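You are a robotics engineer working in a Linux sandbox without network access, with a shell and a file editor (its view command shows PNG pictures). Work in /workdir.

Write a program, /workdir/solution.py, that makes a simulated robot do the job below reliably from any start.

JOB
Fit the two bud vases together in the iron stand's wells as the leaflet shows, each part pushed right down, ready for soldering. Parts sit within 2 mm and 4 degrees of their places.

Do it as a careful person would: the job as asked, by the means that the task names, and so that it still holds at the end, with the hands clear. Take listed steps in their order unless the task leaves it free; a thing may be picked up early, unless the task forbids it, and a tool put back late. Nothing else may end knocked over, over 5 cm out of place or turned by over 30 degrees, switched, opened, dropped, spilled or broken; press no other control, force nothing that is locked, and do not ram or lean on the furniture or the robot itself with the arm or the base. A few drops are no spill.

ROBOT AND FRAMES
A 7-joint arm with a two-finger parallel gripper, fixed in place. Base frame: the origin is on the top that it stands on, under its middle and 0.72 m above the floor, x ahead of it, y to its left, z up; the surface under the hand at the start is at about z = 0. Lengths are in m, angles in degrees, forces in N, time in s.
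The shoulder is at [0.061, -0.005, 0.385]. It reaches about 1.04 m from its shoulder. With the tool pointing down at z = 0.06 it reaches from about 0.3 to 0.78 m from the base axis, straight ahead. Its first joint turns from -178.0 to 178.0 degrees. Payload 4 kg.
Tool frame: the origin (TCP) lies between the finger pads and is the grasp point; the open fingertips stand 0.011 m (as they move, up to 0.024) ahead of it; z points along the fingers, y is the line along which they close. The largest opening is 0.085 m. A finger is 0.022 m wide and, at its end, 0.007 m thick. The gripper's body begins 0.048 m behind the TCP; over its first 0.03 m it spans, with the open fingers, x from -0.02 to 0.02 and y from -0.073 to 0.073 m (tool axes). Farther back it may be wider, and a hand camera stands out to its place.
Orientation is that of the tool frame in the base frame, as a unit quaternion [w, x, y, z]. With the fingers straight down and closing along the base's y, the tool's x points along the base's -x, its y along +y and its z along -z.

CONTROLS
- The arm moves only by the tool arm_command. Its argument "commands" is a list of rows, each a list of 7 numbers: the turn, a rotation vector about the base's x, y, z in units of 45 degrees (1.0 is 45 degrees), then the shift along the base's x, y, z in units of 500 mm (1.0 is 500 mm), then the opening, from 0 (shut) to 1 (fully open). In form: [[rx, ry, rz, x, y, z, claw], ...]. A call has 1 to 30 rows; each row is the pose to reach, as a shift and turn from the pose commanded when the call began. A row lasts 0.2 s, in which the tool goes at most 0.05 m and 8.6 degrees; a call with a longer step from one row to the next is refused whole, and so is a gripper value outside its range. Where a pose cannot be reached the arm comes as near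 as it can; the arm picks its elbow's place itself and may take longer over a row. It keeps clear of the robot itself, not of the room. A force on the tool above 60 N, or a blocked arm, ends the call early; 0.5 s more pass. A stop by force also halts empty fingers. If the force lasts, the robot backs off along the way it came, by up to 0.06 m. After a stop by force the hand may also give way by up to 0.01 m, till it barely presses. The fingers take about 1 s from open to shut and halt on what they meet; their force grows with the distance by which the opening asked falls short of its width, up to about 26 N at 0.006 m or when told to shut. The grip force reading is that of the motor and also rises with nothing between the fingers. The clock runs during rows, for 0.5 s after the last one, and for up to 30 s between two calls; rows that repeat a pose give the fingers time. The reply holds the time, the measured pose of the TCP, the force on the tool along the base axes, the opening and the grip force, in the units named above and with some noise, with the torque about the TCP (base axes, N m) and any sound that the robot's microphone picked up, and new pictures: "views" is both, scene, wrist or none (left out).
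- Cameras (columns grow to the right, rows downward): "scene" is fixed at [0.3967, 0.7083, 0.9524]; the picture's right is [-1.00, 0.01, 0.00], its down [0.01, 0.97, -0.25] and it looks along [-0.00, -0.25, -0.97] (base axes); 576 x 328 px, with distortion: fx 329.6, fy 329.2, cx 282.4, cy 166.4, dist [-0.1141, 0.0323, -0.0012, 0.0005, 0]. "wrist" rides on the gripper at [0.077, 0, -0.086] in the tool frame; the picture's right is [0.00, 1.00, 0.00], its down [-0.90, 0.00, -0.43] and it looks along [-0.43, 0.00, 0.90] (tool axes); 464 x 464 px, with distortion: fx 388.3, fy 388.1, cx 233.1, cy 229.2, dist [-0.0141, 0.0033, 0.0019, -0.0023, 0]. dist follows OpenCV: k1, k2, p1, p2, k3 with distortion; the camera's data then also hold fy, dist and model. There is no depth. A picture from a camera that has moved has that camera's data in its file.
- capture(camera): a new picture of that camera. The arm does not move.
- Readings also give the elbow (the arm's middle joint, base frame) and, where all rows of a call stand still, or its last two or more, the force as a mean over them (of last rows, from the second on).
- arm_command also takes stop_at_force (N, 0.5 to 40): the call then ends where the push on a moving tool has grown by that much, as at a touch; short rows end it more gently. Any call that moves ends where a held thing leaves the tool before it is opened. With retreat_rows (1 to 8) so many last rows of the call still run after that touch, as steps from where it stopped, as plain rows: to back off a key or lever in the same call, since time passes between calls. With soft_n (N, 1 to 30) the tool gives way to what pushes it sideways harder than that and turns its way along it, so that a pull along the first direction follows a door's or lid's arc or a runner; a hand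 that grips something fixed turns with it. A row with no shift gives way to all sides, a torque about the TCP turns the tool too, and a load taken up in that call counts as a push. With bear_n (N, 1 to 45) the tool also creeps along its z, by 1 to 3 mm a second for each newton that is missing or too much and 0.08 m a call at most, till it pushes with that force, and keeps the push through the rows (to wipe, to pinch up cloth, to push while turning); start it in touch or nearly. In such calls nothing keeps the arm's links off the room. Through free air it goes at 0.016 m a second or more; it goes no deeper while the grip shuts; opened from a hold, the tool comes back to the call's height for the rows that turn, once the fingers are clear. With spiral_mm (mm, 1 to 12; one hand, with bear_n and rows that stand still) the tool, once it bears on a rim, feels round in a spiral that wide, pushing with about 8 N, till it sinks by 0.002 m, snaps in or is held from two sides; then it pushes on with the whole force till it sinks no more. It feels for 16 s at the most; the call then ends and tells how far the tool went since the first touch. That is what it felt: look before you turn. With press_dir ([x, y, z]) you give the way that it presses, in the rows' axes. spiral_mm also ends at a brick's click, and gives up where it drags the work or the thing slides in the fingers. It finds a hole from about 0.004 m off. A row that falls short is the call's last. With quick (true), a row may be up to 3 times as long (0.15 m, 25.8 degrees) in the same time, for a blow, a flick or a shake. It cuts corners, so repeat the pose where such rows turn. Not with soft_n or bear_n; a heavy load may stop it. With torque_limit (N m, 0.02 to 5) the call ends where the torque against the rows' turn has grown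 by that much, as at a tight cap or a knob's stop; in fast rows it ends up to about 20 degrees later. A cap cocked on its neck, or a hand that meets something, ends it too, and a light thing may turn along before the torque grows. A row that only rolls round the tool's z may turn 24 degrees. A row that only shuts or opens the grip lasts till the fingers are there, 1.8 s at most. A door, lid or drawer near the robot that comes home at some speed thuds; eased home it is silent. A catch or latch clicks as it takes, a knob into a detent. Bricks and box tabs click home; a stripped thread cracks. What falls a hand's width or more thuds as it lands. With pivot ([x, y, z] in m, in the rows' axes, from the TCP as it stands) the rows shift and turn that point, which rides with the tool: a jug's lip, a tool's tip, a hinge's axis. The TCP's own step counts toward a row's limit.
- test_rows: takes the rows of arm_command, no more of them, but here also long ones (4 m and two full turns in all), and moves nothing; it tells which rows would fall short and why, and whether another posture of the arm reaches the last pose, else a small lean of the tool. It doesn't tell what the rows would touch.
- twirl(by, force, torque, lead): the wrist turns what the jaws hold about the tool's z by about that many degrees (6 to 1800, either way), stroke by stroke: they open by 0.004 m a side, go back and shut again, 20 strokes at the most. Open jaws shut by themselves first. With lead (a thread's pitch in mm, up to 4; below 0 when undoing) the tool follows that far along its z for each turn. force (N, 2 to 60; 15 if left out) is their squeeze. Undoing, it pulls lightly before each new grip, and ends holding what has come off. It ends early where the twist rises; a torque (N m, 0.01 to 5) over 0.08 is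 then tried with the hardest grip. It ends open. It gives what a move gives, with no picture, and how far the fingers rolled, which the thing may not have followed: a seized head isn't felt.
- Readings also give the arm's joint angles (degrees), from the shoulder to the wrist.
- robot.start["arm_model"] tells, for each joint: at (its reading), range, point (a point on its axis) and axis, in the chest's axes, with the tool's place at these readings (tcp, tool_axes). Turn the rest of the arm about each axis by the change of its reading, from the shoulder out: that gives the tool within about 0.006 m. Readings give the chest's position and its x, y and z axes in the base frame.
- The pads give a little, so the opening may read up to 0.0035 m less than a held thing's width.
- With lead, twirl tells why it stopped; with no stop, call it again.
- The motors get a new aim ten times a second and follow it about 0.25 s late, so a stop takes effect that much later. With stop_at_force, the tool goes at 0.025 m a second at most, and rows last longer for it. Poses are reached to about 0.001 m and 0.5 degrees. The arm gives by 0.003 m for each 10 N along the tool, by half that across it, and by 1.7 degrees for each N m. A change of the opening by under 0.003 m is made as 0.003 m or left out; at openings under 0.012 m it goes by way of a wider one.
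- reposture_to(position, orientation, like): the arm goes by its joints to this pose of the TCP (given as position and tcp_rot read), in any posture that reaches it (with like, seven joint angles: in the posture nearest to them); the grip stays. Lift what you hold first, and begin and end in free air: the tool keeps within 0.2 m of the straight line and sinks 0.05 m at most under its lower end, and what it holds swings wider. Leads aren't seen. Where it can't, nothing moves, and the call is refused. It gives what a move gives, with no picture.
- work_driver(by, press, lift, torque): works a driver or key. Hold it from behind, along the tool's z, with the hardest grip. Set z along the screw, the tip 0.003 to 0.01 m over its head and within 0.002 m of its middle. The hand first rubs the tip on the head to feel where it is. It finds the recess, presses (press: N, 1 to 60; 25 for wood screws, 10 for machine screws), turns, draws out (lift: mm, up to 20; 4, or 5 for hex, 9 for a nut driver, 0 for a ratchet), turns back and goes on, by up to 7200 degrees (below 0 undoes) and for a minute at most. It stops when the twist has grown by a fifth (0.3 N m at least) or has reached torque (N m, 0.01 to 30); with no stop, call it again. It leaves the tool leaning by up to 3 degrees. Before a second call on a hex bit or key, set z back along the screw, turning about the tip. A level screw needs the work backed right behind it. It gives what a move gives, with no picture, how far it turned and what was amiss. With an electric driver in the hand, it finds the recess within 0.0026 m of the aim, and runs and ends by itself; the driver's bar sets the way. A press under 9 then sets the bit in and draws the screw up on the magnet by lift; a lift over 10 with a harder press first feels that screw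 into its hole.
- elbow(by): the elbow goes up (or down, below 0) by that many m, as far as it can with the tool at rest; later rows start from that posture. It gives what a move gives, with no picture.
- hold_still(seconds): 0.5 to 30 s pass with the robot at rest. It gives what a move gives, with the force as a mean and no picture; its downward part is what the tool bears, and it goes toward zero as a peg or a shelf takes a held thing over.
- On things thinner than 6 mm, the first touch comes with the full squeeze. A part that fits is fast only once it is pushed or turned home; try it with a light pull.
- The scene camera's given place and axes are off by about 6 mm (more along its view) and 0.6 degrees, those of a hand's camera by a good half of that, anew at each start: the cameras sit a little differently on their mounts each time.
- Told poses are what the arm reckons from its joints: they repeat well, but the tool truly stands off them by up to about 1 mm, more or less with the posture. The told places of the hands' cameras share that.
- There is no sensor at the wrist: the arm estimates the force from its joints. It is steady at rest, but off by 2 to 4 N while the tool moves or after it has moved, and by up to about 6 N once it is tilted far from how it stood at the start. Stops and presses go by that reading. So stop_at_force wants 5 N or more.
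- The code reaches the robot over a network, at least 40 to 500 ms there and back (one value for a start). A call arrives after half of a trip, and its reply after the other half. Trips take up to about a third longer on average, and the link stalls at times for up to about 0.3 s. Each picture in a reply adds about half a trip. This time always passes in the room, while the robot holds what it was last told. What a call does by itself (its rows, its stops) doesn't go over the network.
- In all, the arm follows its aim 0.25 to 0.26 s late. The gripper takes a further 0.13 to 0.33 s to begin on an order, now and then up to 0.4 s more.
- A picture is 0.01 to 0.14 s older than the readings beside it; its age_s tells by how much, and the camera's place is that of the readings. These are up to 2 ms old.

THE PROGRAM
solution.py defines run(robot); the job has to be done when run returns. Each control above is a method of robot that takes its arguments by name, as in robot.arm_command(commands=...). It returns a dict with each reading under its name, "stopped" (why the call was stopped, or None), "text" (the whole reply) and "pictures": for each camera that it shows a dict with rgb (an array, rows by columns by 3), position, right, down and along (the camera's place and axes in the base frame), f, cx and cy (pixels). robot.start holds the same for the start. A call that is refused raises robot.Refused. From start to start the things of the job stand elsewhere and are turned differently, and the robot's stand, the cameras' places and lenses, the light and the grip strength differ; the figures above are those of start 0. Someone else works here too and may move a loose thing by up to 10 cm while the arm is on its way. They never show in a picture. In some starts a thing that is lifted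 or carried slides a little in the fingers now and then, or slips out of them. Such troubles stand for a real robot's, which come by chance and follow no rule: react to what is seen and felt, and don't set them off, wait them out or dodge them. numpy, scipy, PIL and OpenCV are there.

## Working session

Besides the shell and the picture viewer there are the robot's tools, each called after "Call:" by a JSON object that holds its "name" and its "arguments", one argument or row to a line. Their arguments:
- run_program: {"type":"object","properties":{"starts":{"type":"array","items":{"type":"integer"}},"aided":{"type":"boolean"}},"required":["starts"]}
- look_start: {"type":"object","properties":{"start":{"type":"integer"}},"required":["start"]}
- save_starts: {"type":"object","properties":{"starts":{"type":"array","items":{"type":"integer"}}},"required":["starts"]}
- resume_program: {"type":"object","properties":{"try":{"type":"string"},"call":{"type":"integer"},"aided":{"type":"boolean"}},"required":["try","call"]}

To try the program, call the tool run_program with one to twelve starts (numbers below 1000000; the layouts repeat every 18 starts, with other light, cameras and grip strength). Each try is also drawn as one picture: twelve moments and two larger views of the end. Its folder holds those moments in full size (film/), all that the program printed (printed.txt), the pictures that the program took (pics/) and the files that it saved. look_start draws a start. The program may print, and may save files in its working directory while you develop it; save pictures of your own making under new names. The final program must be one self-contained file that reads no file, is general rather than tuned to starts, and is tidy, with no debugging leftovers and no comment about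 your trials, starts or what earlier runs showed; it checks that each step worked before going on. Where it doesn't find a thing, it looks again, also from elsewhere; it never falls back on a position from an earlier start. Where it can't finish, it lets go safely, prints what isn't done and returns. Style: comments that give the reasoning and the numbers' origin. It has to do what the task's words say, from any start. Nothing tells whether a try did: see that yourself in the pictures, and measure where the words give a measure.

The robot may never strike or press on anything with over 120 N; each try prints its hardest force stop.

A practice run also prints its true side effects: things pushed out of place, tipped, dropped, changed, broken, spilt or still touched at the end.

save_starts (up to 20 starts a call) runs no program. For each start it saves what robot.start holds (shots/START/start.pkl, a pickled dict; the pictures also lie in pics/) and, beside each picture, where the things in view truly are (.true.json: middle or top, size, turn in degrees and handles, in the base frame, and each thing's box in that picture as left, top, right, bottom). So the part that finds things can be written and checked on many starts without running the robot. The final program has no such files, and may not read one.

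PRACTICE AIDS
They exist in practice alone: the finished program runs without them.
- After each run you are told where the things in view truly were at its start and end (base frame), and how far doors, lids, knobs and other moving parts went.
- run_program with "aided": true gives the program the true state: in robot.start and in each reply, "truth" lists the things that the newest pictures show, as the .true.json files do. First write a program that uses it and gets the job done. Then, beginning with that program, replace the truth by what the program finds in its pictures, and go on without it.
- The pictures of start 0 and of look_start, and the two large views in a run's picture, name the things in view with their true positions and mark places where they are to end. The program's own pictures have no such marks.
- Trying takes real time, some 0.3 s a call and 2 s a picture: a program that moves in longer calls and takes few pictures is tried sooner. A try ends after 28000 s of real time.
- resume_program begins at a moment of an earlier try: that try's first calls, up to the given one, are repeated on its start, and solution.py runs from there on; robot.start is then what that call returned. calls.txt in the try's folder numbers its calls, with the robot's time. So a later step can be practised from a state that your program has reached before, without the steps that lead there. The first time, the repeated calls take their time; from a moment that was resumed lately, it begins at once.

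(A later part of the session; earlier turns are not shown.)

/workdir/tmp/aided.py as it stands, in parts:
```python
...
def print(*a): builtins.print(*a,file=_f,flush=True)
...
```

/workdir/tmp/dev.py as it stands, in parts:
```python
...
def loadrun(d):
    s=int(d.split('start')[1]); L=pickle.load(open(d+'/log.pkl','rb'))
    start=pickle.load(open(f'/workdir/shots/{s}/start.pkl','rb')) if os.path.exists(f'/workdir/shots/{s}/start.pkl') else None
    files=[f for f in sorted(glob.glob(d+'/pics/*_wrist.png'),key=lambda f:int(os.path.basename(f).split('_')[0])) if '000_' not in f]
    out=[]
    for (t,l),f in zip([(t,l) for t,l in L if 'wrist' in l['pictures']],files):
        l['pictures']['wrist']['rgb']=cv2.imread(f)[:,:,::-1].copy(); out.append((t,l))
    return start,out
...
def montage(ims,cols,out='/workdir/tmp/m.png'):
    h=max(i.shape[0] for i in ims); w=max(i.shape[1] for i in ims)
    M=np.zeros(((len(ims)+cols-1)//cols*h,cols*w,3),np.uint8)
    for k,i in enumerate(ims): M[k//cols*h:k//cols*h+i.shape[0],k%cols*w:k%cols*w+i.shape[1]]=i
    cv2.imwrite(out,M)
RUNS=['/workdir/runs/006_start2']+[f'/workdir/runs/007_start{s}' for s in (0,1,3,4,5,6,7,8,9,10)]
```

```bash
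cd /workdir && ls -la . src tmp && cat src/p1_model.py src/p2_vision.py src/p3_fit.py
```

```text
.:
total 36
drwxr-xr-x  8 agent agent 4096 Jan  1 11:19 .
drwxr-xr-x 22 root  root  4096 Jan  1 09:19 ..
drwxr-xr-x  2 agent agent 4096 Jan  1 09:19 pics
drwxr-xr-x 19 agent agent 4096 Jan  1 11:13 runs
drwxr-xr-x 20 agent agent 4096 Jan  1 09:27 shots
-rw-r--r--  1 agent agent  325 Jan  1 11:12 solution.py
drwxr-xr-x  2 agent agent 4096 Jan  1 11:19 src
drwxr-xr-x  3 agent agent 4096 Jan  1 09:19 start0
drwxr-xr-x  2 agent agent 4096 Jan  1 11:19 tmp

src:
total 36
drwxr-xr-x 2 agent agent  4096 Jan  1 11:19 .
drwxr-xr-x 8 agent agent  4096 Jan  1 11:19 ..
-rw-r--r-- 1 agent agent  1554 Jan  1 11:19 p1_model.py
-rw-r--r-- 1 agent agent 12788 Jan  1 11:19 p2_vision.py
-rw-r--r-- 1 agent agent  5146 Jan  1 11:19 p3_fit.py

tmp:
total 13972
drwxr-xr-x 2 agent agent    4096 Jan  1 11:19 .
drwxr-xr-x 8 agent agent    4096 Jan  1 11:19 ..
-rw-r--r-- 1 agent agent     909 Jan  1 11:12 a.py
-rw-r--r-- 1 agent agent   10314 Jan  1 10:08 aided.py
-rw-r--r-- 1 agent agent    3518 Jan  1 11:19 cal.pkl
-rw-r--r-- 1 agent agent    2204 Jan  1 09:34 cal1.py
-rw-r--r-- 1 agent agent    2076 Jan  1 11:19 dev.py
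-rw-r--r-- 1 agent agent    1957 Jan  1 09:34 geo.py
-rw-r--r-- 1 agent agent    1496 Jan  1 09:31 head.py
-rw-r--r-- 1 agent agent 2584210 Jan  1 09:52 m.png
-rw-r--r-- 1 agent agent     176 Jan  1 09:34 m13.npy
-rw-r--r-- 1 agent agent  786942 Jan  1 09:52 m2.png
-rw-r--r-- 1 agent agent     485 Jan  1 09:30 mont.py
-rw-r--r-- 1 agent agent 2580162 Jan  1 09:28 scenes0.png
-rw-r--r-- 1 agent agent 2639842 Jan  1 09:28 scenes1.png
-rw-r--r-- 1 agent agent     692 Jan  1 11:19 t1.py
-rw-r--r-- 1 agent agent 2757417 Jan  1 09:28 wrists0.png
-rw-r--r-- 1 agent agent 2888336 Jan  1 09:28 wrists1.png
from dataclasses import dataclass, replace

import cv2
import numpy as np
from scipy.optimize import least_squares
from scipy.spatial.transform import Rotation

MM = 1e-3
UP = np.array([0.0, 0.0, 1.0])
BOARD_TOP = 0.012
BOARD_HALF = np.array([0.27, 0.12])
STAND_TOP = 0.034
STAND_HALF = np.array([0.078, 0.034])
WELL_OFFSET = 0.045
WELL_RADIUS = 0.0246

@dataclass(frozen=True, eq=False)
class Kind:
    name: str
    profile: np.ndarray
    bores: tuple
    brass: bool

    @property
    def height(self):
        return self.profile[-1, 1]

    @property
    def radius(self):
        return self.profile[:, 0].max()

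def kind(name, profile, bores, brass):
    return Kind(name, np.array(profile) * MM, tuple(np.array(bores) * MM), brass)

FOOT = kind('foot', [(23, 0), (24, 1), (24, 12), (21, 16), (14, 21), (9.5, 24), (9.5, 27.5), (6.3, 27.5), (6.3, 45.3), (4.7, 47)], (0, 3.7), False)
BEAD = kind('bead', [(11, 0), (12.8, 1.7), (13.5, 5), (12.8, 8.3), (11, 10)], (7.6, 7.6), True)
BELLY = kind('belly', [(10.5, 0), (11.5, 10), (16, 28), (22.5, 48), (26.3, 64), (27, 78), (23.7, 78), (23.7, 83.3), (22.3, 85)], (7.6, 21), False)
SHOULDER = kind('shoulder', [(27, 0), (26.7, 7), (24, 14), (18, 21), (10.5, 26), (10.5, 29), (6.3, 29), (6.3, 46.3), (4.7, 48)], (24.5, 3.7), False)
NECK = kind('neck', [(10.5, 0), (9.4, 9), (9, 18), (9.4, 27), (10.5, 36), (6.3, 36), (6.3, 43.3), (4.7, 45)], (7.6, 3.7), False)
MOUTH = kind('mouth', [(12, 0), (12, 11), (14, 18), (22, 26), (21.8, 28)], (7.6, 0), True)
KINDS = (FOOT, BEAD, BELLY, SHOULDER, NECK, MOUTH)


# ---------------------------------------------------------------- geometry

def unit(v):
    return v / np.linalg.norm(v, axis=-1, keepdims=True)


def turn(rotvec):
    return Rotation.from_rotvec(rotvec).as_matrix()


def heading(degrees):
    return np.array([np.cos(np.radians(degrees)), np.sin(np.radians(degrees)), 0.0])


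def fingertip(width):
    """How far the fingertips stand ahead of the TCP. The fingers swing on 57 mm links, which
    gives the data sheet's 11 mm when open and 24 mm when nearly shut."""
    return 0.024 - 0.057 * (1 - np.sqrt(1 - ((width / 2 - 0.006) / 0.057) ** 2))


def finger_boxes(width):
    """Pad, finger and linkage on the tool's +y side, as (low corner, high corner)."""
    tip, inner = fingertip(width), width / 2
    return [((-0.012, inner, tip - 0.038), (0.012, inner + 0.009, tip)),
            ((-0.015, inner + 0.005, tip - 0.045), (0.015, inner + 0.022, tip - 0.015)),
            ((-0.020, 0.3 * inner, -0.048), (0.020, min(0.073, inner + 0.045), tip - 0.042))]


@dataclass(frozen=True, eq=False)
class Part:
    """A turned part: the middle of its bottom face and the direction from there to its top."""
    kind: Kind
    base: np.ndarray
    axis: np.ndarray

    @property
    def middle(self):
        return self.at(self.kind.height / 2)

    @property
    def lean(self):
        return np.degrees(np.arccos(np.clip(self.axis[2], -1, 1)))

    def at(self, height):
        return self.base + height * self.axis

    def moved(self, rotation, shift):
        return Part(self.kind, rotation @ self.base + shift, rotation @ self.axis)

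    def depth(self, points):
        """How deep the points lie in the part, taken as solid; negative outside."""
        radius, height = self.kind.profile.T
        z = (points - self.base) @ self.axis
        r = np.sqrt(np.maximum(((points - self.base) ** 2).sum(-1) - z * z, 0))
        return np.minimum(np.interp(z, height, radius) - r, np.minimum(z, height[-1] - z))

    def edges(self, eye, spacing):
        """Points and tangents of the lines that show from the eye: the outline, the sharp
        creases and the bores in the end faces. Nothing is hidden yet."""
        h = (eye - self.base) @ self.axis
        out = eye - self.base - h * self.axis + 1e-9
        rho, e1 = np.linalg.norm(out), unit(out)
        frame = np.array([e1, np.cross(self.axis, e1), self.axis])
        corners = np.vstack([[0, 0], self.kind.profile, [0, self.kind.height]])
        runs = np.diff(corners, axis=0)
        normals = unit(runs)[:, ::-1] * [1, -1]
        rows = []                                   # radius, height, angle, tangent (r, angle, z)

        def ring(r, z, keep):
            a = np.linspace(0, 2 * np.pi, int(2 * np.pi * r / spacing) + 4, endpoint=False)
            rows.extend((r, z, angle, 0, 1, 0) for angle in a[keep(a)])

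        def facing(i, r, z, angle):
            return normals[i, 0] * (rho * np.cos(angle) - r) + normals[i, 1] * (h - z) > 0

        for i in range(1, len(runs)):
            r, z = corners[i]
            if normals[i - 1, 0] * normals[i, 1] > normals[i - 1, 1] * normals[i, 0]:   # convex
                sharp = normals[i - 1] @ normals[i] < 0.77                      # over 40 degrees
                join = np.logical_or if sharp else np.logical_xor
                ring(r, z, lambda a: join(facing(i - 1, r, z, a), facing(i, r, z, a)))
            if normals[i, 0] > 0.01:                # the two lines where the sight grazes a cone
                cos = (r - normals[i, 1] / normals[i, 0] * (h - z)) / rho
                count = int(np.linalg.norm(runs[i]) / spacing + 0.5)
                for f in (np.arange(count) + 0.5) / max(count, 1) if abs(cos) < 1 else ():
                    rows.extend((*(corners[i] + f * runs[i]), side * np.arccos(cos),
                                 runs[i, 0], 0, runs[i, 1]) for side in (-1, 1))
        for r, z, seen in zip(self.kind.bores, (0, self.kind.height), (h < 0, h > self.kind.height)):
            if r and seen:
                ring(r, z, np.isfinite)
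        r, z, a, dr, da, dz = np.array(rows).T
        c, s = np.cos(a), np.sin(a)
        return (self.base + np.c_[r * c, r * s, z] @ frame,
                unit(np.c_[dr * c - da * s, dr * s + da * c, dz]) @ frame)


@dataclass(frozen=True, eq=False)
class Stand:
    """The iron stand: the middle of its top face and the direction through its wells."""
    base: np.ndarray
    axis: np.ndarray

    @property
    def middle(self):
        return self.base

    def well(self, side):
        return self.base + side * WELL_OFFSET * self.axis

    def moved(self, rotation, shift):
        return Stand(rotation @ self.base + shift, rotation @ self.axis)

    def depth(self, points):
        return np.full(points.shape[:-1], -1.0)

    def edges(self, eye, spacing):
        """The rims of the top face and of the wells."""
        frame = np.array([self.axis, np.cross(UP, self.axis)])
        a = np.arange(0, 2 * np.pi, spacing / WELL_RADIUS)
        points, tangents = [], []
        for side in (-1, 1):
            points.append(WELL_RADIUS * np.c_[np.cos(a), np.sin(a)] + [side * WELL_OFFSET, 0])
            tangents.append(np.c_[-np.sin(a), np.cos(a)])
            for along, across in (np.eye(2), np.eye(2)[::-1]):
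                t = np.arange(spacing - STAND_HALF @ along, STAND_HALF @ along, spacing)
                points.append(np.outer(t, along) + side * STAND_HALF * across)
                tangents.append(np.tile(along, (len(t), 1)))
        return self.base + np.vstack(points) @ frame, np.vstack(tangents) @ frame


# ---------------------------------------------------------------- vision

def pixels(picture, in_camera):
    """Project points given in a camera's own axes through its lens (OpenCV's model)."""
    depth = np.maximum(in_camera[..., 2], 1e-3)
    x, y = in_camera[..., 0] / depth, in_camera[..., 1] / depth
    k1, k2, p1, p2, k3 = picture.get('dist', np.zeros(5))
    r2 = np.minimum(x * x + y * y, 1.5)             # the polynomial only holds inside the picture
    scale = 1 + r2 * (k1 + r2 * (k2 + r2 * k3))
    u = picture['f'] * (x * scale + 2 * p1 * x * y + p2 * (r2 + 2 * x * x)) + picture['cx']
    v = picture.get('fy', picture['f']) * (y * scale + p1 * (r2 + 2 * y * y) + 2 * p2 * x * y)
    return np.stack([u, v + picture['cy']], -1)


def camera_axes(picture):
    u, _, vt = np.linalg.svd(np.stack([picture['right'], picture['down'], picture['along']], 1))
    return u @ vt


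class Mount:
    """Where the wrist camera sits in the tool frame: as told at first, later as calibrated."""

    def __init__(self, start):
        w, x, y, z = start['tcp_rot']
        tool = Rotation.from_quat([x, y, z, w]).as_matrix()
        picture = start['pictures']['wrist']
        self.told_axes = self.axes = tool.T @ camera_axes(picture)
        self.place = tool.T @ (picture['position'] - np.array(start['position']))


class View:
    """A wrist picture with the pose of the tool that took it."""

    DIRECTIONS = 12

    def __init__(self, reply, mount):
        self.picture, self.mount = reply['pictures']['wrist'], mount
        self.tcp, self.width = np.array(reply['position']), reply['width']
        self.tool = camera_axes(self.picture) @ mount.told_axes.T   # finer than tcp_rot's digits
        self.image = cv2.GaussianBlur(self.picture['rgb'].astype(np.float32), (0, 0), 0.7)
        self._maps = {}

    @property
    def eye(self):
        return self.tcp + self.tool @ self.mount.place

    def project(self, points):
        return pixels(self.picture, (points - self.eye) @ (self.tool @ self.mount.axes))

    def pixel_size(self, point):
        return np.linalg.norm(point - self.eye) / self.picture['f']

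    def inside(self, uv, margin=3):
        return ((uv >= margin) & (uv < np.array(self.image.shape[1::-1]) - 1 - margin)).all(-1)

    def behind_fingers(self, points):
        """Whether the line of sight to each point passes through a finger (slab test)."""
        hidden = np.zeros(len(points), bool)
        for mirror in ([1, 1, 1], [1, -1, 1]):
            eye = self.mount.place * mirror
            rays = (points - self.tcp) @ self.tool * mirror - eye + 1e-12
            for box in finger_boxes(self.width):
                t = (np.array(box)[:, None] - eye) / rays
                enter, leave = t.min(0).max(1), t.max(0).min(1)
                hidden |= (enter < leave) & (enter < 1) & (leave > 0)
        return hidden

    def outline(self, things, others=(), step=3):
        """The things' visible edge points, about step pixels apart, with their normals in the
        picture, and the share of the things' edges that is in sight."""
        eye = self.eye
        spacing = step * self.pixel_size(things[0].middle)
        points, tangents = map(np.vstack, zip(*(thing.edges(eye, spacing) for thing in things)))
        rays = unit(eye - points)
        near = np.geomspace(0.001, 0.09, 24)[:, None]
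        keep = np.ones(len(points), bool)
        for thing in things:
            keep &= thing.depth(points[:, None] + near * rays[:, None]).max(1) < 0.15 * MM
        points, tangents, rays = points[keep], tangents[keep], rays[keep]
        uv = self.project(points)
        keep = self.inside(uv) & ~self.behind_fingers(points)
        for other in others:
            to_other = ((other.middle - points) * rays).sum(1)
            closest = points + to_other[:, None] * rays
            if np.linalg.norm(closest - other.middle, axis=1).min() < other.kind.height / 2 + 0.03:
                along = np.maximum(to_other[:, None] + np.linspace(-0.05, 0.05, 34), 0.001)
                keep &= other.depth(points[:, None] + along[..., None] * rays[:, None]).max(1) < 0
        along = unit(self.project(points + 1e-4 * tangents) - uv + 1e-9)
        return points[keep], (along[:, ::-1] * [1, -1])[keep], keep.mean()

    def edge_maps(self, spread):
        """For each direction, how clearly (0 to 1) an edge across it lies within spread pixels."""
        if spread not in self._maps:
            level = cv2.blur(self.image.mean(2), (5, 5)) + DARK_LEVEL
            gx, gy = (cv2.Sobel(self.image, cv2.CV_32F, *d, scale=1 / 8) for d in ((1, 0), (0, 1)))
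            xx, xy, yy = ((a * b).mean(2) / level ** 2 for a, b in ((gx, gx), (gx, gy), (gy, gy)))
            disc = cv2.getStructuringElement(cv2.MORPH_ELLIPSE, (2 * spread + 1,) * 2)
            maps = []
            for angle in np.arange(self.DIRECTIONS) * np.pi / self.DIRECTIONS:
                c, s = float(np.cos(angle)), float(np.sin(angle))
                across = np.maximum(c * c * xx + 2 * c * s * xy + s * s * yy, 0)
                edge = np.sqrt(across) - 1.5 * np.sqrt(np.maximum(xx + yy - across, 0))
                edge = np.maximum(edge, 0) ** 2
                edge = edge / (edge + CLEAR_EDGE ** 2)
                maps.append(cv2.GaussianBlur(cv2.dilate(edge, disc), (0, 0), 0.5 + spread / 2))
            self._maps[spread] = np.array(maps)
        return self._maps[spread]

    def edge_scores(self, points, normals, spread):
        """The mean edge response for each of many placings of the same edge points."""
        angle = np.arctan2(normals[:, 1], normals[:, 0])
        direction = np.round(angle / np.pi * self.DIRECTIONS).astype(int) % self.DIRECTIONS
        uv = self.project(points)
        seen = self.inside(uv)
        u, v = np.moveaxis(np.round(uv * seen[..., None]).astype(int), -1, 0)
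        return (self.edge_maps(spread)[direction, v, u] * seen).mean(-1)

    def nearest_edges(self, uv, normals, reach):
        """Along each normal: the offset in pixels of the best edge within reach, and how
        clear (0 to 1) it is."""
        t = np.arange(-reach - 1, reach + 1.01, 0.25)
        grid = (uv[:, None] + t[:, None] * normals[:, None]).astype(np.float32)
        colours = cv2.remap(self.image, grid[..., 0], grid[..., 1], cv2.INTER_CUBIC)
        slope = np.sqrt(((colours[:, 4:] - colours[:, :-4]) ** 2).mean(2))      # per pixel
        t = t[2:-2]
        peak = (slope[:, 2:-2] >= slope[:, 1:-3]) & (slope[:, 2:-2] >= slope[:, 3:-1])
        merit = np.sqrt(slope[:, 2:-2]) * peak * np.exp(-(t[2:-2] / reach) ** 2)
        rows, best = np.arange(len(uv)), merit.argmax(1) + 2
        left, top, right = (slope[rows, best + k] for k in (-2, 0, 2))
        fine = np.clip((right - left) / np.maximum(2 * top - left - right, 1e-3) / 4, -0.25, 0.25)
        edge = (top * (merit.max(1) > 0) / (colours[rows, best + 2].mean(1) + DARK_LEVEL)) ** 2
        return t[best] + fine, edge / (edge + CLEAR_EDGE ** 2)


DARK_LEVEL = 25     # grey levels added before taking contrasts, so that grain in the dark is no edge
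CLEAR_EDGE = 0.04   # contrast per pixel that counts as half an edge; grain gives about 0.01


class Freedom:
    """The ways in which things may be moved to match a picture: shifts along some directions
    and turns about some axes through a pivot. spreads says how far each is expected to go."""

    def __init__(self, shifts, turns, pivot, spreads):
        self.shifts, self.turns = np.reshape(shifts, (-1, 3)), np.reshape(turns, (-1, 3))
        self.pivot, self.spreads = pivot, np.array(spreads, float)

    def motion(self, amounts):
        """Rotation and shift for one row of amounts, or a stack of them for several rows."""
        n = len(self.shifts)
        rotation = turn(amounts[..., n:] @ self.turns)
        return rotation, self.pivot - rotation @ self.pivot + amounts[..., :n] @ self.shifts

    def apply(self, things, amounts):
        return [thing.moved(*self.motion(amounts)) for thing in things]

    def velocities(self, points):
        return ([np.tile(d, (len(points), 1)) for d in self.shifts]
                + [np.cross(a, points - self.pivot) for a in self.turns])


def level_freedom(thing, spread=0.01, turning=False):
    """Sliding on a level surface."""
    return Freedom(np.eye(3)[:2], [UP] * turning, thing.middle, [spread] * 2 + [0.3] * turning)


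def grid(*axes):
    """All combinations of evenly spaced values; each axis is (low, high, step)."""
    values = [np.linspace(lo, hi, int(round((hi - lo) / step)) + 1) for lo, hi, step in axes]
    return np.stack(np.meshgrid(*values, indexing='ij'), -1).reshape(-1, len(axes))


def scan(view, things, freedom, amounts, spread, others=()):
    """How well the things' outline meets edges after each of the given motions."""
    points, normals, _ = view.outline(things, others, step=2 + spread)
    if len(points) < 10:
        return np.zeros(len(amounts))
    rotation, shift = freedom.motion(amounts)
    return view.edge_scores(points @ rotation.transpose(0, 2, 1) + shift[:, None], normals, spread)


def refine(views, things, freedom, others=(), amounts=None, reaches=(3, 3, 2, 2, 1.5, 1.5)):
    """Pull the things' outline onto the nearest edges by robust least squares, searching ever
    less far. Returns the moved things."""
    amounts = np.zeros(len(freedom.spreads)) if amounts is None else amounts
    for reach in reaches:
        moved = freedom.apply(things, amounts)
        rows = []
        for view in views:
            points, normals, _ = view.outline(moved, others)
            if len(points):
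                uv = view.project(points)
                slopes = [((view.project(points + 1e-4 * v) - uv) * normals).sum(1) / 1e-4
                          for v in freedom.velocities(points)]
                rows.append(np.column_stack([*slopes, *view.nearest_edges(uv, normals, reach)]))
        if not rows:
            break
        rows = np.vstack(rows)
        slopes, offsets, clear = rows[:, :-2], rows[:, -2], rows[:, -1]
        prior, step = np.diag(freedom.spreads ** -2), 0 * amounts
        for _ in range(5):
            weighted = slopes.T * clear / (1 + ((offsets - slopes @ step) / (reach / 3)) ** 2)
            step = np.linalg.solve(weighted @ slopes + prior, weighted @ offsets - prior @ amounts)
        amounts = amounts + step
    return freedom.apply(things, amounts)


def agreement(view, things, others=()):
    """The share of the visible outline that has an edge within a pixel, and the share of the
    outline that is visible."""
    points, normals, in_sight = view.outline(things, others)
    if len(points) < 10:
        return 0.0, 0.0
    offsets, clear = view.nearest_edges(view.project(points), normals, 1.5)
    return float((clear * np.exp(-offsets ** 4)).mean()), in_sight


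def calibrate(views, stand, others=()):
    """Fit the camera's mount and the stand's place together. The views differ in the hand's
    turn and height, so an error of the mount cannot pass for a shift of the stand."""
    mount = views[0].mount
    axes, place = mount.axes, mount.place
    freedom = level_freedom(stand, turning=True)
    expected = np.array([3 * MM] * 3 + [0.006] * 3)         # the mount's stated tolerance
    x = np.zeros(9)

    def set_mount(x):
        mount.place, mount.axes = place + x[:3], turn(x[3:6]) @ axes
        return freedom.motion(x[6:])

    for reach in (9, 7, 5, 4, 3, 2, 1.5, 1.5):
        rotation, shift = set_mount(x)
        matches = []
        for view in views:
            points, normals, _ = view.outline([stand.moved(rotation, shift)], others)
            if len(points):
                uv = view.project(points)
                offsets, clear = view.nearest_edges(uv, normals, reach)
                matches.append((view, (points - shift) @ rotation, normals,
                                (uv * normals).sum(1) + offsets, clear))

        def misfit(x):
            rotation, shift = set_mount(x)
            return np.concatenate([x[:6] / expected] + [
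                clear * ((view.project(points @ rotation.T + shift) * normals).sum(1) - seen)
                for view, points, normals, seen, clear in matches])

        x = least_squares(misfit, x, loss='cauchy', f_scale=reach / 4, x_scale=MM).x
    return stand.moved(*set_mount(x))
```

```bash
cd /workdir && cat tmp/aided.py tmp/dev.py tmp/t1.py tmp/mont.py
```

```text
import numpy as np, pickle, cv2
from scipy.spatial.transform import Rotation as Rot
MM=1e-3
import builtins
_f=open('dbg.txt','w')
def print(*a): builtins.print(*a,file=_f,flush=True)
BOARD_Z=0.012
PROF={
 'foot':[(24,0),(24,12),(17,19),(9.5,24),(9.5,27.5),(6.3,27.5),(6.3,47)],
 'bead':[(11,0),(13.5,3),(13.5,7),(11,10)],
 'belly':[(10,0),(20,40),(27,65),(27,78),(24,78),(24,85)],
 'shoulder':[(27,0),(27,8),(22,18),(11,26),(10.5,29),(6.3,29),(6.3,48)],
 'neck':[(10.5,0),(10.5,36),(6.3,36),(6.3,45)],
 'mouth':[(12,0),(12,12),(14,19),(22,26),(22,28)]}
PROF={k:np.array(v)*MM for k,v in PROF.items()}
NAME={'vase foot':'foot','brass bead':'bead','engraved belly':'belly','vase shoulder':'shoulder','vase neck':'neck','flared mouth':'mouth'}
GRIP={'foot':(0.0126,0.0305),'bead':(0.027,0.002),'belly':(0.054,0.058),'shoulder':(0.0126,0.032),'neck':(0.021,0.015),'mouth':(0.044,0.016)}
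STEPS=[('foot',0.028,0.034),('bead',0.0555,0.075),('belly',0.066,0.075),('shoulder',0.144,0.151),('bead',0.173,0.192),('neck',0.183,0.192),('mouth',0.219,0.228)]
def tip(w):
    s=(w/2-0.0059)/0.057
    return 0.024-0.057*(1-np.sqrt(1-s*s))
def orient(yaw,tilt=0):
    return Rot.from_euler('ZY',[yaw,tilt],degrees=True).as_matrix()@np.diag([1.,-1,-1])
def hand_points(w):
    t=tip(w);h=w/2
    B=[(-.012,.012,h,h+.009,t-.015,t),(-.015,.015,h,h+.022,t-.04,t-.015),(-.02,.02,0.3*h,min(.073,h+.045),-.048,t-.04),(-.021,.021,0,.073,-.078,-.048),
       (-.038,.038,0,.045,-.145,-.078),(-.02,.02,0,.073,-.1,-.078),(-.046,.046,0,.046,-.26,-.145),(0,.085,0,.05,-.19,-.13),(.03,.11,0,.025,-.135,-.066)]
    P=[]
    for x0,x1,y0,y1,z0,z1 in B:
        g=np.stack(np.meshgrid(np.linspace(x0,x1,int((x1-x0)/.01)+2),np.linspace(y0,y1,int((y1-y0)/.01)+2),[z0,z1]),-1).reshape(-1,3)
        P+=[g,g*[1,-1,1]]
    return np.vstack(P)
def clearance(P,obst,board):
    c=1.
    for kind,base in obst:
        pr=PROF[kind]; rmax=np.maximum.accumulate(pr[::-1,0])[::-1]
        z=P[:,2]-base[2]
        d=np.linalg.norm(P[:,:2]-base[:2],axis=1)-np.interp(z-.004,pr[:,1],rmax)
        c=min(c,np.maximum(d,z-pr[-1,1]).min())
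    cen,u,v=board; a=(P[:,:2]-cen)@u; b=(P[:,:2]-cen)@v
    c=min(c,np.maximum(np.maximum(abs(a)-.078,abs(b)-.034),P[:,2]-.034).min())
    c=min(c,np.maximum(b+.135+.45*P[:,2],P[:,2]-.27).min())
    return c
class Arm:
    def __init__(s,robot):
        s.r=robot;s.last=robot.start;s.p=np.array(robot.start['position']);s.g=1.;s.tilt=0.;s.log=[]
        s.yaw=180. if robot.start['joint angles'][6]>0 else -180.
    def go(s,p=None,yaw=None,tilt=None,w=None,step=.035,hold=1,tag=None,views='wrist',free=True,**kw):
        p=s.p if p is None else np.array(p,float);yaw=s.yaw if yaw is None else yaw;tilt=s.tilt if tilt is None else tilt
        if w is not None: s.g=float(np.clip(w/.085,0,1))
        if abs(yaw-s.yaw)>140: s.go((s.p+p)/2,(s.yaw+yaw)/2,(s.tilt+tilt)/2,step=step,hold=0)
        y0=s.yaw;d=p-s.p;n=int(min(28,max(1,np.ceil(np.linalg.norm(d)/step),np.ceil(np.hypot(yaw-s.yaw,tilt-s.tilt)/7))));R0=orient(s.yaw,s.tilt)
        rows=[[*(Rot.from_matrix(orient(s.yaw+f*(yaw-s.yaw),s.tilt+f*(tilt-s.tilt))@R0.T).as_rotvec(degrees=True)/45),*(d*f/.5),s.g] for f in np.arange(1,n+1)/n]
        rows=np.array(rows+[rows[-1]]*min(hold,30-n)).tolist()
        if tag: kw['views']=views
        L=s.last=s.r.arm_command(commands=rows,**kw)
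        s.p,s.yaw,s.tilt=p,yaw,tilt
        e=np.array(L['position'])-p
        if L['stopped'] or (free and np.linalg.norm(e)>.003):
            if 'as much as' not in str(L['stopped']): print('   ! resync',L['time_s'],L['position'],np.round(e*1e3,1),L['stopped'])
            s.p=np.array(L['position'])
            if L['stopped']:
                q=L['tcp_rot'];R=Rot.from_quat([*q[1:],q[0]]).as_matrix()@np.diag([1.,-1,-1]);y,t,_=Rot.from_matrix(R).as_euler('ZYX',degrees=True)
                if abs((y-s.yaw+180)%360-180)>1 or abs(t-s.tilt)>1: s.yaw=(y0+yaw)/2+(y-(y0+yaw)/2+180)%360-180;s.tilt=t
        elif free and hold: s.p=s.p+.3*e
        if 'sound' in L: print('   ! sound',L['sound'])
        M=dict(L); M['pictures']={k:{**v,'rgb':None} for k,v in L['pictures'].items()}; s.log.append((tag,M))
        return L
    def show(s,tag):
        L=s.last;print('  ',tag,L['time_s'],L['position'],'F',L.get('mean force',L['force']),'w',L['width'],'gf',L['grasp_force'])
def things(L): return [(NAME[t['name']],np.r_[t['centre'][:2],t['foot_top_z'][0]],t['tilt']) for t in L['truth'] if t['name'] in NAME]
def run(robot):
    a=Arm(robot)
    try: job(robot,a)
    finally: pickle.dump(a.log,open('log.pkl','wb'))
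def job(robot,a):
    parts=[(k,b) for k,b,t in things(robot.start)]
    cen=np.mean([b[:2] for k,b in parts],0); nat=45. if cen[1]>.3 else 0.
    a.go([*a.p[:2],.37]); v=np.array([np.cos(np.radians(nat)),np.sin(np.radians(nat))]);u=np.array([-v[1],v[0]])
    L=a.go([*(cen+.04*v),.33],nat,tag='first',hold=2)
    cen=np.array([t['centre'][:2] for t in L['truth'] if 'stand' in t['name']][0]); print(cen,[t for t in L['truth'] if 'stand' in t['name']]); board=(cen,u,v)
    for s_ in (-1,1): a.go([*(cen+.04*v+s_*.13*u),.33],nat,tag='survey',hold=2)
    for dy,z in ((-100,.24),(0,.17),(100,.17)):
        y=nat+dy; a.go([*(cen+orient(y)[:2,0]*.0),z],y,tag='cal',hold=2)
    built=[]
    def safe(): return max([.1]+[b[2]+PROF[k][-1,1] for k,b in built])+.02
    def travel(p,yaw,tilt,below,**kw):
        z=max(safe()+below,p[2])
        if a.p[2]<z-.005: a.go([*a.p[:2],z],hold=0)
        a.go([*p[:2],z],yaw,tilt,hold=0)
        return a.go(p,hold=2,**kw)
    for si,(kind,seat,top) in enumerate(STEPS):
        todo=[-1,1]
        while todo:
            side=todo[0]
            print('==',kind,side)
            d,th=GRIP[kind];op=min(.085,d+.018)
            HP=hand_points(op)
            i=min([i for i,(k,b) in enumerate(parts) if k==kind],key=lambda i:np.linalg.norm(parts[i][1][:2]-cen))
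            base=parts.pop(i)[1]
            for attempt in range(4):
                best=None
                for tilt in (0,10,-10,18,-18):
                    for yaw in nat+np.arange(-130,131,10):
                        R=orient(yaw,tilt); p=base+[0,0,th+.011*abs(np.sin(np.radians(tilt)))]-R[:,2]*tip(d)
                        c=clearance(p+HP@R.T,parts+built,board)
                        bg=base[:2]-orient(yaw)[:2,0]*.07-cen
                        sc=min(c,.012)*1e3-abs(tilt)*.25-abs(yaw-nat)*.01-20*max(0,abs(bg@u)-.27,abs(bg@v)-.12)
                        if best is None or sc>best[0]: best=(sc,c,yaw,tilt,p-base)
                _,c,yaw,tilt,off=best; print('   plan',np.round(base,3),'clear %.1f'%(c*1e3),yaw,tilt)
                moved=False
                for h in (.11,.045,0):
                    if h>.1: L=travel(base+off+[0,0,h],yaw,tilt,.03,tag=kind+' look',w=op)
                    else: L=a.go(base+off+[0,0,h],tag=kind+' look',hold=2,step=.015)
                    c=[b for k,b,t in things(L) if k==kind and np.linalg.norm(b-base)<.02]
                    if not c or np.linalg.norm(c[0]-base)>.002:
                        print('   ! MOVED at',h,c); moved=True
                        a.go([*a.p[:2],.25]);L=a.go([*(cen+.04*v),.36],nat,0,w=.085,tag='resurvey',views='both')
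                        new=[(k,b) for k,b,t in things(L) if k==kind and b[2]<.02 and all(np.linalg.norm(b-q)>.003 for _,q in parts)]
                        print(new); base=new[0][1]; break
                if not moved: break
            a.go(w=0,hold=3,tag=kind+' grip'); a.show('grip'); off=np.array(a.last['position'])-base; R0=orient(yaw,tilt); inhand=-R0.T@off
            def held(L):
                T=things(L); e=np.array(L['position'])+orient(a.yaw,a.tilt)@inhand
                c=min([x for x in T if x[0]==kind],key=lambda x:np.linalg.norm(x[1]-e),default=None)
                if c is None or np.linalg.norm(c[1]-e)>.0016 or c[2]>1: print('   ! INHAND',L['time_s'],None if c is None else (np.round(orient(a.yaw).T@(c[1]-e)*1e3,1),c[2]),L['width'],L['stopped'])
                return c
            held(a.go(a.p+[0,0,.02],step=.01,tag=kind+' lifted'))
            well=cen+side*.045*u
            y2=nat-side*90
            offv=-orient(y2,tilt)@inhand
            L=travel(np.r_[well,top+.06]+offv,y2,tilt,offv[2],tag=kind+' over'); c=held(L)
            if L['width']<d-.005 or c is None:
                a.go([*(cen+.04*v),.36],nat,0,w=.085,tag='lost',views='both')
                new=[(k,b,t) for k,b,t in things(a.last) if k==kind and all(np.linalg.norm(b-q)>.003 for _,q in parts+built)]
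                print('   ! LOST',base,new)
                if len(new)!=1 or new[0][2]>3: return
                parts.append(new[0][:2]); continue
            if si: well=[b for k,b,t in things(L) if k==STEPS[si-1][0] and abs(b[2]-STEPS[si-1][1])<.004 and np.linalg.norm(b[:2]-well)<.02][0][:2]
            L=a.go(np.r_[well,top+.004]+offv,tag=kind+' hover',hold=2,step=.015); c=held(L)
            if np.linalg.norm(c[1]-np.r_[well,top+.004])>.0018:
                offv=np.array(L['position'])-c[1]; a.go(np.r_[well,top+.004]+offv,hold=2)
            L=a.go(np.r_[well,seat-.005]+offv,step=.0015,stop_at_force=6,free=False,hold=0)
            print('   seat err %.1f'%((L['position'][2]-offv[2]-seat)*1e3)); a.show('touch')
            if L['position'][2]-offv[2]-seat>.002:
                L=a.go(hold=3,bear_n=10,spiral_mm=3,free=False,press_dir=[0,0,-1]); a.p=np.array(L['position'])
                print('   SPIRAL seat err %.1f'%((L['position'][2]-offv[2]-seat)*1e3),[x for x in L['text'].split('\n') if x.split(':')[0] not in L]); a.show('spiral')
            a.go(a.p-[0,0,.004],hold=2,free=False,step=.002); a.show('push')
            if side>0 and si%3==2:
                a.go(a.p+[0,0,.011],hold=2,free=False,step=.002); a.show('pull')
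                a.go(a.p-[0,0,.007],hold=2,free=False,step=.002); a.show('back')
            else: a.go(a.p+[0,0,.004],hold=2,free=False,step=.002); a.show('relax')
            a.go(w=op,hold=2,free=False)
            a.go(a.p+[0,0,.05],step=.015,hold=0,free=False)
            L=a.go(a.p+[0,0,.04],hold=2,tag=kind+' done')
            c=min([x for x in things(L) if x[0]==kind],key=lambda x:np.linalg.norm(x[1]-np.r_[well,seat]))
            print('   done',np.round((c[1]-np.r_[cen+side*.045*u,seat])*1e3,1),c[2])
            built.append((kind,np.r_[well,seat])); todo.pop(0)
import sys,glob,pickle,json,os,time
import numpy as np, cv2
np.set_printoptions(suppress=True,linewidth=200,precision=3)
for f in sorted(glob.glob('/workdir/src/p[0-9]*.py')): exec(compile(open(f).read(),f,'exec'))
NAME={'vase foot':'FOOT','brass bead':'BEAD','engraved belly':'BELLY','vase shoulder':'SHOULDER','vase neck':'NECK','flared mouth':'MOUTH'}
def loadrun(d):
    s=int(d.split('start')[1]); L=pickle.load(open(d+'/log.pkl','rb'))
    start=pickle.load(open(f'/workdir/shots/{s}/start.pkl','rb')) if os.path.exists(f'/workdir/shots/{s}/start.pkl') else None
    files=[f for f in sorted(glob.glob(d+'/pics/*_wrist.png'),key=lambda f:int(os.path.basename(f).split('_')[0])) if '000_' not in f]
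    out=[]
    for (t,l),f in zip([(t,l) for t,l in L if 'wrist' in l['pictures']],files):
        l['pictures']['wrist']['rgb']=cv2.imread(f)[:,:,::-1].copy(); out.append((t,l))
    return start,out
def truth(l):
    return [(Part(globals()[NAME[t['name']]],np.r_[t['centre'][:2],t['foot_top_z'][0]],UP),t['tilt']) for t in l['truth'] if t['name'] in NAME]
def overlay(view,things,others=(),sc=3,pad=12,gamma=.7,size=None):
    P,n,_=view.outline(things,others,step=2); uv=view.project(P)
    im=cv2.resize((255*(view.picture['rgb'][:,:,::-1]/255.)**gamma).astype(np.uint8),None,fx=sc,fy=sc,interpolation=cv2.INTER_CUBIC)
    for p in uv: cv2.circle(im,(int(round((p[0]+.5)*sc-.5)),int(round((p[1]+.5)*sc-.5))),1 if sc>2 else 0,(0,255,0),-1)
    lo=np.maximum(uv.min(0)-pad,0).astype(int)*sc; hi=(uv.max(0)+pad).astype(int)*sc
    im=im[lo[1]:hi[1],lo[0]:hi[0]]
    if size: f=size/max(im.shape[:2]); im=cv2.resize(im,None,fx=f,fy=f,interpolation=cv2.INTER_AREA)
    return im
def montage(ims,cols,out='/workdir/tmp/m.png'):
    h=max(i.shape[0] for i in ims); w=max(i.shape[1] for i in ims)
    M=np.zeros(((len(ims)+cols-1)//cols*h,cols*w,3),np.uint8)
    for k,i in enumerate(ims): M[k//cols*h:k//cols*h+i.shape[0],k%cols*w:k%cols*w+i.shape[1]]=i
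    cv2.imwrite(out,M)
RUNS=['/workdir/runs/006_start2']+[f'/workdir/runs/007_start{s}' for s in (0,1,3,4,5,6,7,8,9,10)]
exec(open('/workdir/tmp/dev.py').read())
cal={}
for d in RUNS:
    start,L=loadrun(d); m=Mount(start); p0,a0=m.place.copy(),m.axes.copy()
    V=[View(l,m) for t,l in L if t in('first','survey','cal')]
    t=[t for t in L[0][1]['truth'] if 'stand' in t['name']][0]
    st=Stand(np.r_[t['centre'][:2],STAND_TOP],heading(t['yaw']))
    oth=[p for p,_ in truth(L[0][1])]
    t0=time.time(); s=calibrate(V,st,oth)
    print(d[-7:],'place',m.place*1e3,'rot',Rotation.from_matrix(m.axes@a0.T).as_rotvec(degrees=True),'stand err',(s.base-st.base)[:2]*1e3,np.array([agreement(v,[s],oth)[0] for v in V]).round(2),round(time.time()-t0,1))
    cal[d]=m
pickle.dump(cal,open('/workdir/tmp/cal.pkl','wb'))
import sys,cv2,numpy as np
out=sys.argv[1]; cols=int(sys.argv[2]); sc=float(sys.argv[3])
ims=[cv2.imread(f) for f in sys.argv[4:]]
ims=[cv2.resize(i,None,fx=sc,fy=sc,interpolation=cv2.INTER_CUBIC if sc>1 else cv2.INTER_AREA) for i in ims]
h=max(i.shape[0] for i in ims); w=max(i.shape[1] for i in ims)
rows=(len(ims)+cols-1)//cols
M=np.zeros((rows*h,cols*w,3),np.uint8)
for k,i in enumerate(ims):
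    M[k//cols*h:k//cols*h+i.shape[0],k%cols*w:k%cols*w+i.shape[1]]=i
cv2.imwrite(out,M)
```

```bash
cd /workdir && ls runs runs/007_start0 && ls runs/007_start0/pics | head -20 && cat > tmp/t2.py <<'EOF'
exec(open('/workdir/tmp/dev.py').read())
cal=pickle.load(open('/workdir/tmp/cal.pkl','rb')) if 0 else None
d=RUNS[1]
start,L=loadrun(d)
print([t for t,l in L])
print(L[0][1]['truth'][:4])
print({k:v for k,v in L[0][1].items() if k not in('truth','pictures','text')})
print(L[0][1]['pictures']['wrist'].keys())
EOF
python3 tmp/t2.py
```

```text
runs:
002_start1
003_start13
004_start13
005_start13
006_start2
006_start8
007_start0
007_start1
007_start10
007_start3
007_start4
007_start5
007_start6
007_start7
007_start8
007_start9
008_start5

runs/007_start0:
calls.txt
dbg.txt
film
film.png
log.pkl
pics
printed.txt
solution.py
000_scene.json
000_scene.png
000_wrist.json
000_wrist.png
002_wrist.json
002_wrist.png
004_wrist.json
004_wrist.png
005_wrist.json
005_wrist.png
007_wrist.json
007_wrist.png
008_wrist.json
008_wrist.png
010_wrist.json
010_wrist.png
014_wrist.json
014_wrist.png
016_wrist.json
016_wrist.png
['first', 'survey', 'survey', 'cal', 'cal', 'cal', 'foot look', 'foot look', 'foot look', 'foot grip', 'foot lifted', 'foot over', 'foot hover', 'foot done', 'foot look', 'foot look', 'foot look', 'foot grip', 'foot lifted', 'foot over', 'foot hover', 'foot done', 'bead look', 'bead look', 'bead look', 'bead grip', 'bead lifted', 'bead over', 'bead hover', 'bead done', 'bead look', 'bead look', 'bead look', 'bead grip', 'bead lifted', 'bead over', 'bead hover', 'bead done', 'belly look', 'belly look', 'belly look', 'belly grip', 'belly lifted', 'belly over', 'belly hover', 'belly done', 'belly look', 'belly look', 'belly look', 'belly grip', 'belly lifted', 'belly over',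 'belly hover', 'belly done', 'shoulder look', 'shoulder look', 'shoulder look', 'shoulder grip', 'shoulder lifted', 'shoulder over', 'shoulder hover', 'shoulder done', 'shoulder look', 'shoulder look', 'shoulder look', 'shoulder grip', 'shoulder lifted', 'shoulder over', 'shoulder hover', 'shoulder done', 'bead look', 'bead look', 'bead look', 'bead grip', 'bead lifted', 'bead over', 'bead hover', 'bead done', 'bead look', 'bead look', 'bead look', 'bead grip', 'bead lifted', 'bead over', 'bead hover', 'bead done', 'neck look', 'neck look', 'neck look', 'neck grip', 'neck lifted', 'neck over', 'neck hover', 'neck done', 'neck look', 'neck look', 'neck look', 'neck grip', 'neck lifted', 'neck over', 'neck hover', 'neck done', 'mouth look', 'mouth look', 'mouth look', 'mouth grip', 'mouth lifted', 'mouth over', 'mouth hover', 'mouth done', 'mouth look', 'mouth look', 'mouth look', 'mouth grip', 'mouth lifted', 'mouth over', 'mouth hover', 'mouth done']
[{'name': 'vase foot', 'centre': [0.487, 0.446, 0.036], 'size': [0.048, 0.048, 0.047], 'yaw': -149.0, 'tilt': 0, 'foot_top_z': [0.012, 0.059]}, {'name': 'vase foot', 'centre': [0.321, 0.618, 0.036], 'size': [0.048, 0.048, 0.047], 'yaw': -115.0, 'tilt': 0, 'foot_top_z': [0.012, 0.059]}, {'name': 'brass bead', 'centre': [0.414, 0.472, 0.017], 'size': [0.027, 0.027, 0.01], 'yaw': -48.0, 'tilt': 0, 'foot_top_z': [0.012, 0.022]}, {'name': 'brass bead', 'centre': [0.216, 0.583, 0.017], 'size': [0.027, 0.027, 0.01], 'yaw': 135.0, 'tilt': 0, 'foot_top_z': [0.012, 0.022]}]
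{'stopped': None, 'time_s': 6.7, 'position': [0.352, 0.5113, 0.3297], 'tcp_rot': [0.001, 0.924, 0.383, -0.002], 'force': [-1.5, 0.9, 0.6], 'mean force': [-1.62, 0.88, 0.33], 'wrist_torque': [-0.31, -0.32, -0.02], 'width': 0.0853, 'grasp_force': 0.1, 'joint angles': [61.4, 41.8, 2.7, 59.0, -1.9, 79.4, -14.0], 'elbow': [0.199, 0.2437, 0.6981], "joints allow a turn about the tool's z of": [180.0, -210.0], 'chest position': [-0.0001, 0.0001, 0.3848], 'chest axes': [[1.0, 0.0, 0.0], [0.0, 1.0, 0.0], [0.0, 0.0, 1.0]]}
dict_keys(['position', 'right', 'down', 'along', 'f', 'cx', 'cy', 'fy', 'dist', 'model', 'age_s', 'rgb'])
```

View /workdir/start0/pics/000_scene.png

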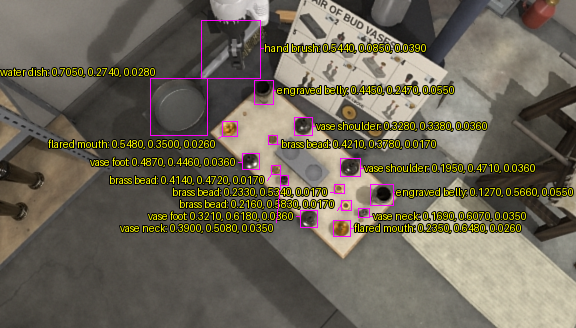

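```bash
cd /workdir && cat > tmp/t2.py <<'EOF'
exec(open('/workdir/tmp/dev.py').read())
d=RUNS[1]
start,L=loadrun(d)
ims=[]
for i in [0,1,2,3,4,5,6,7,9,11,12,13]:
    im=L[i][1]['pictures']['wrist']['rgb'][:,:,::-1].copy(); cv2.putText(im,L[i][0],(5,20),0,.7,(0,255,255),2); ims.append(im)
montage(ims,4)
EOF
python3 tmp/t2.py
```

```text
(no output)
```

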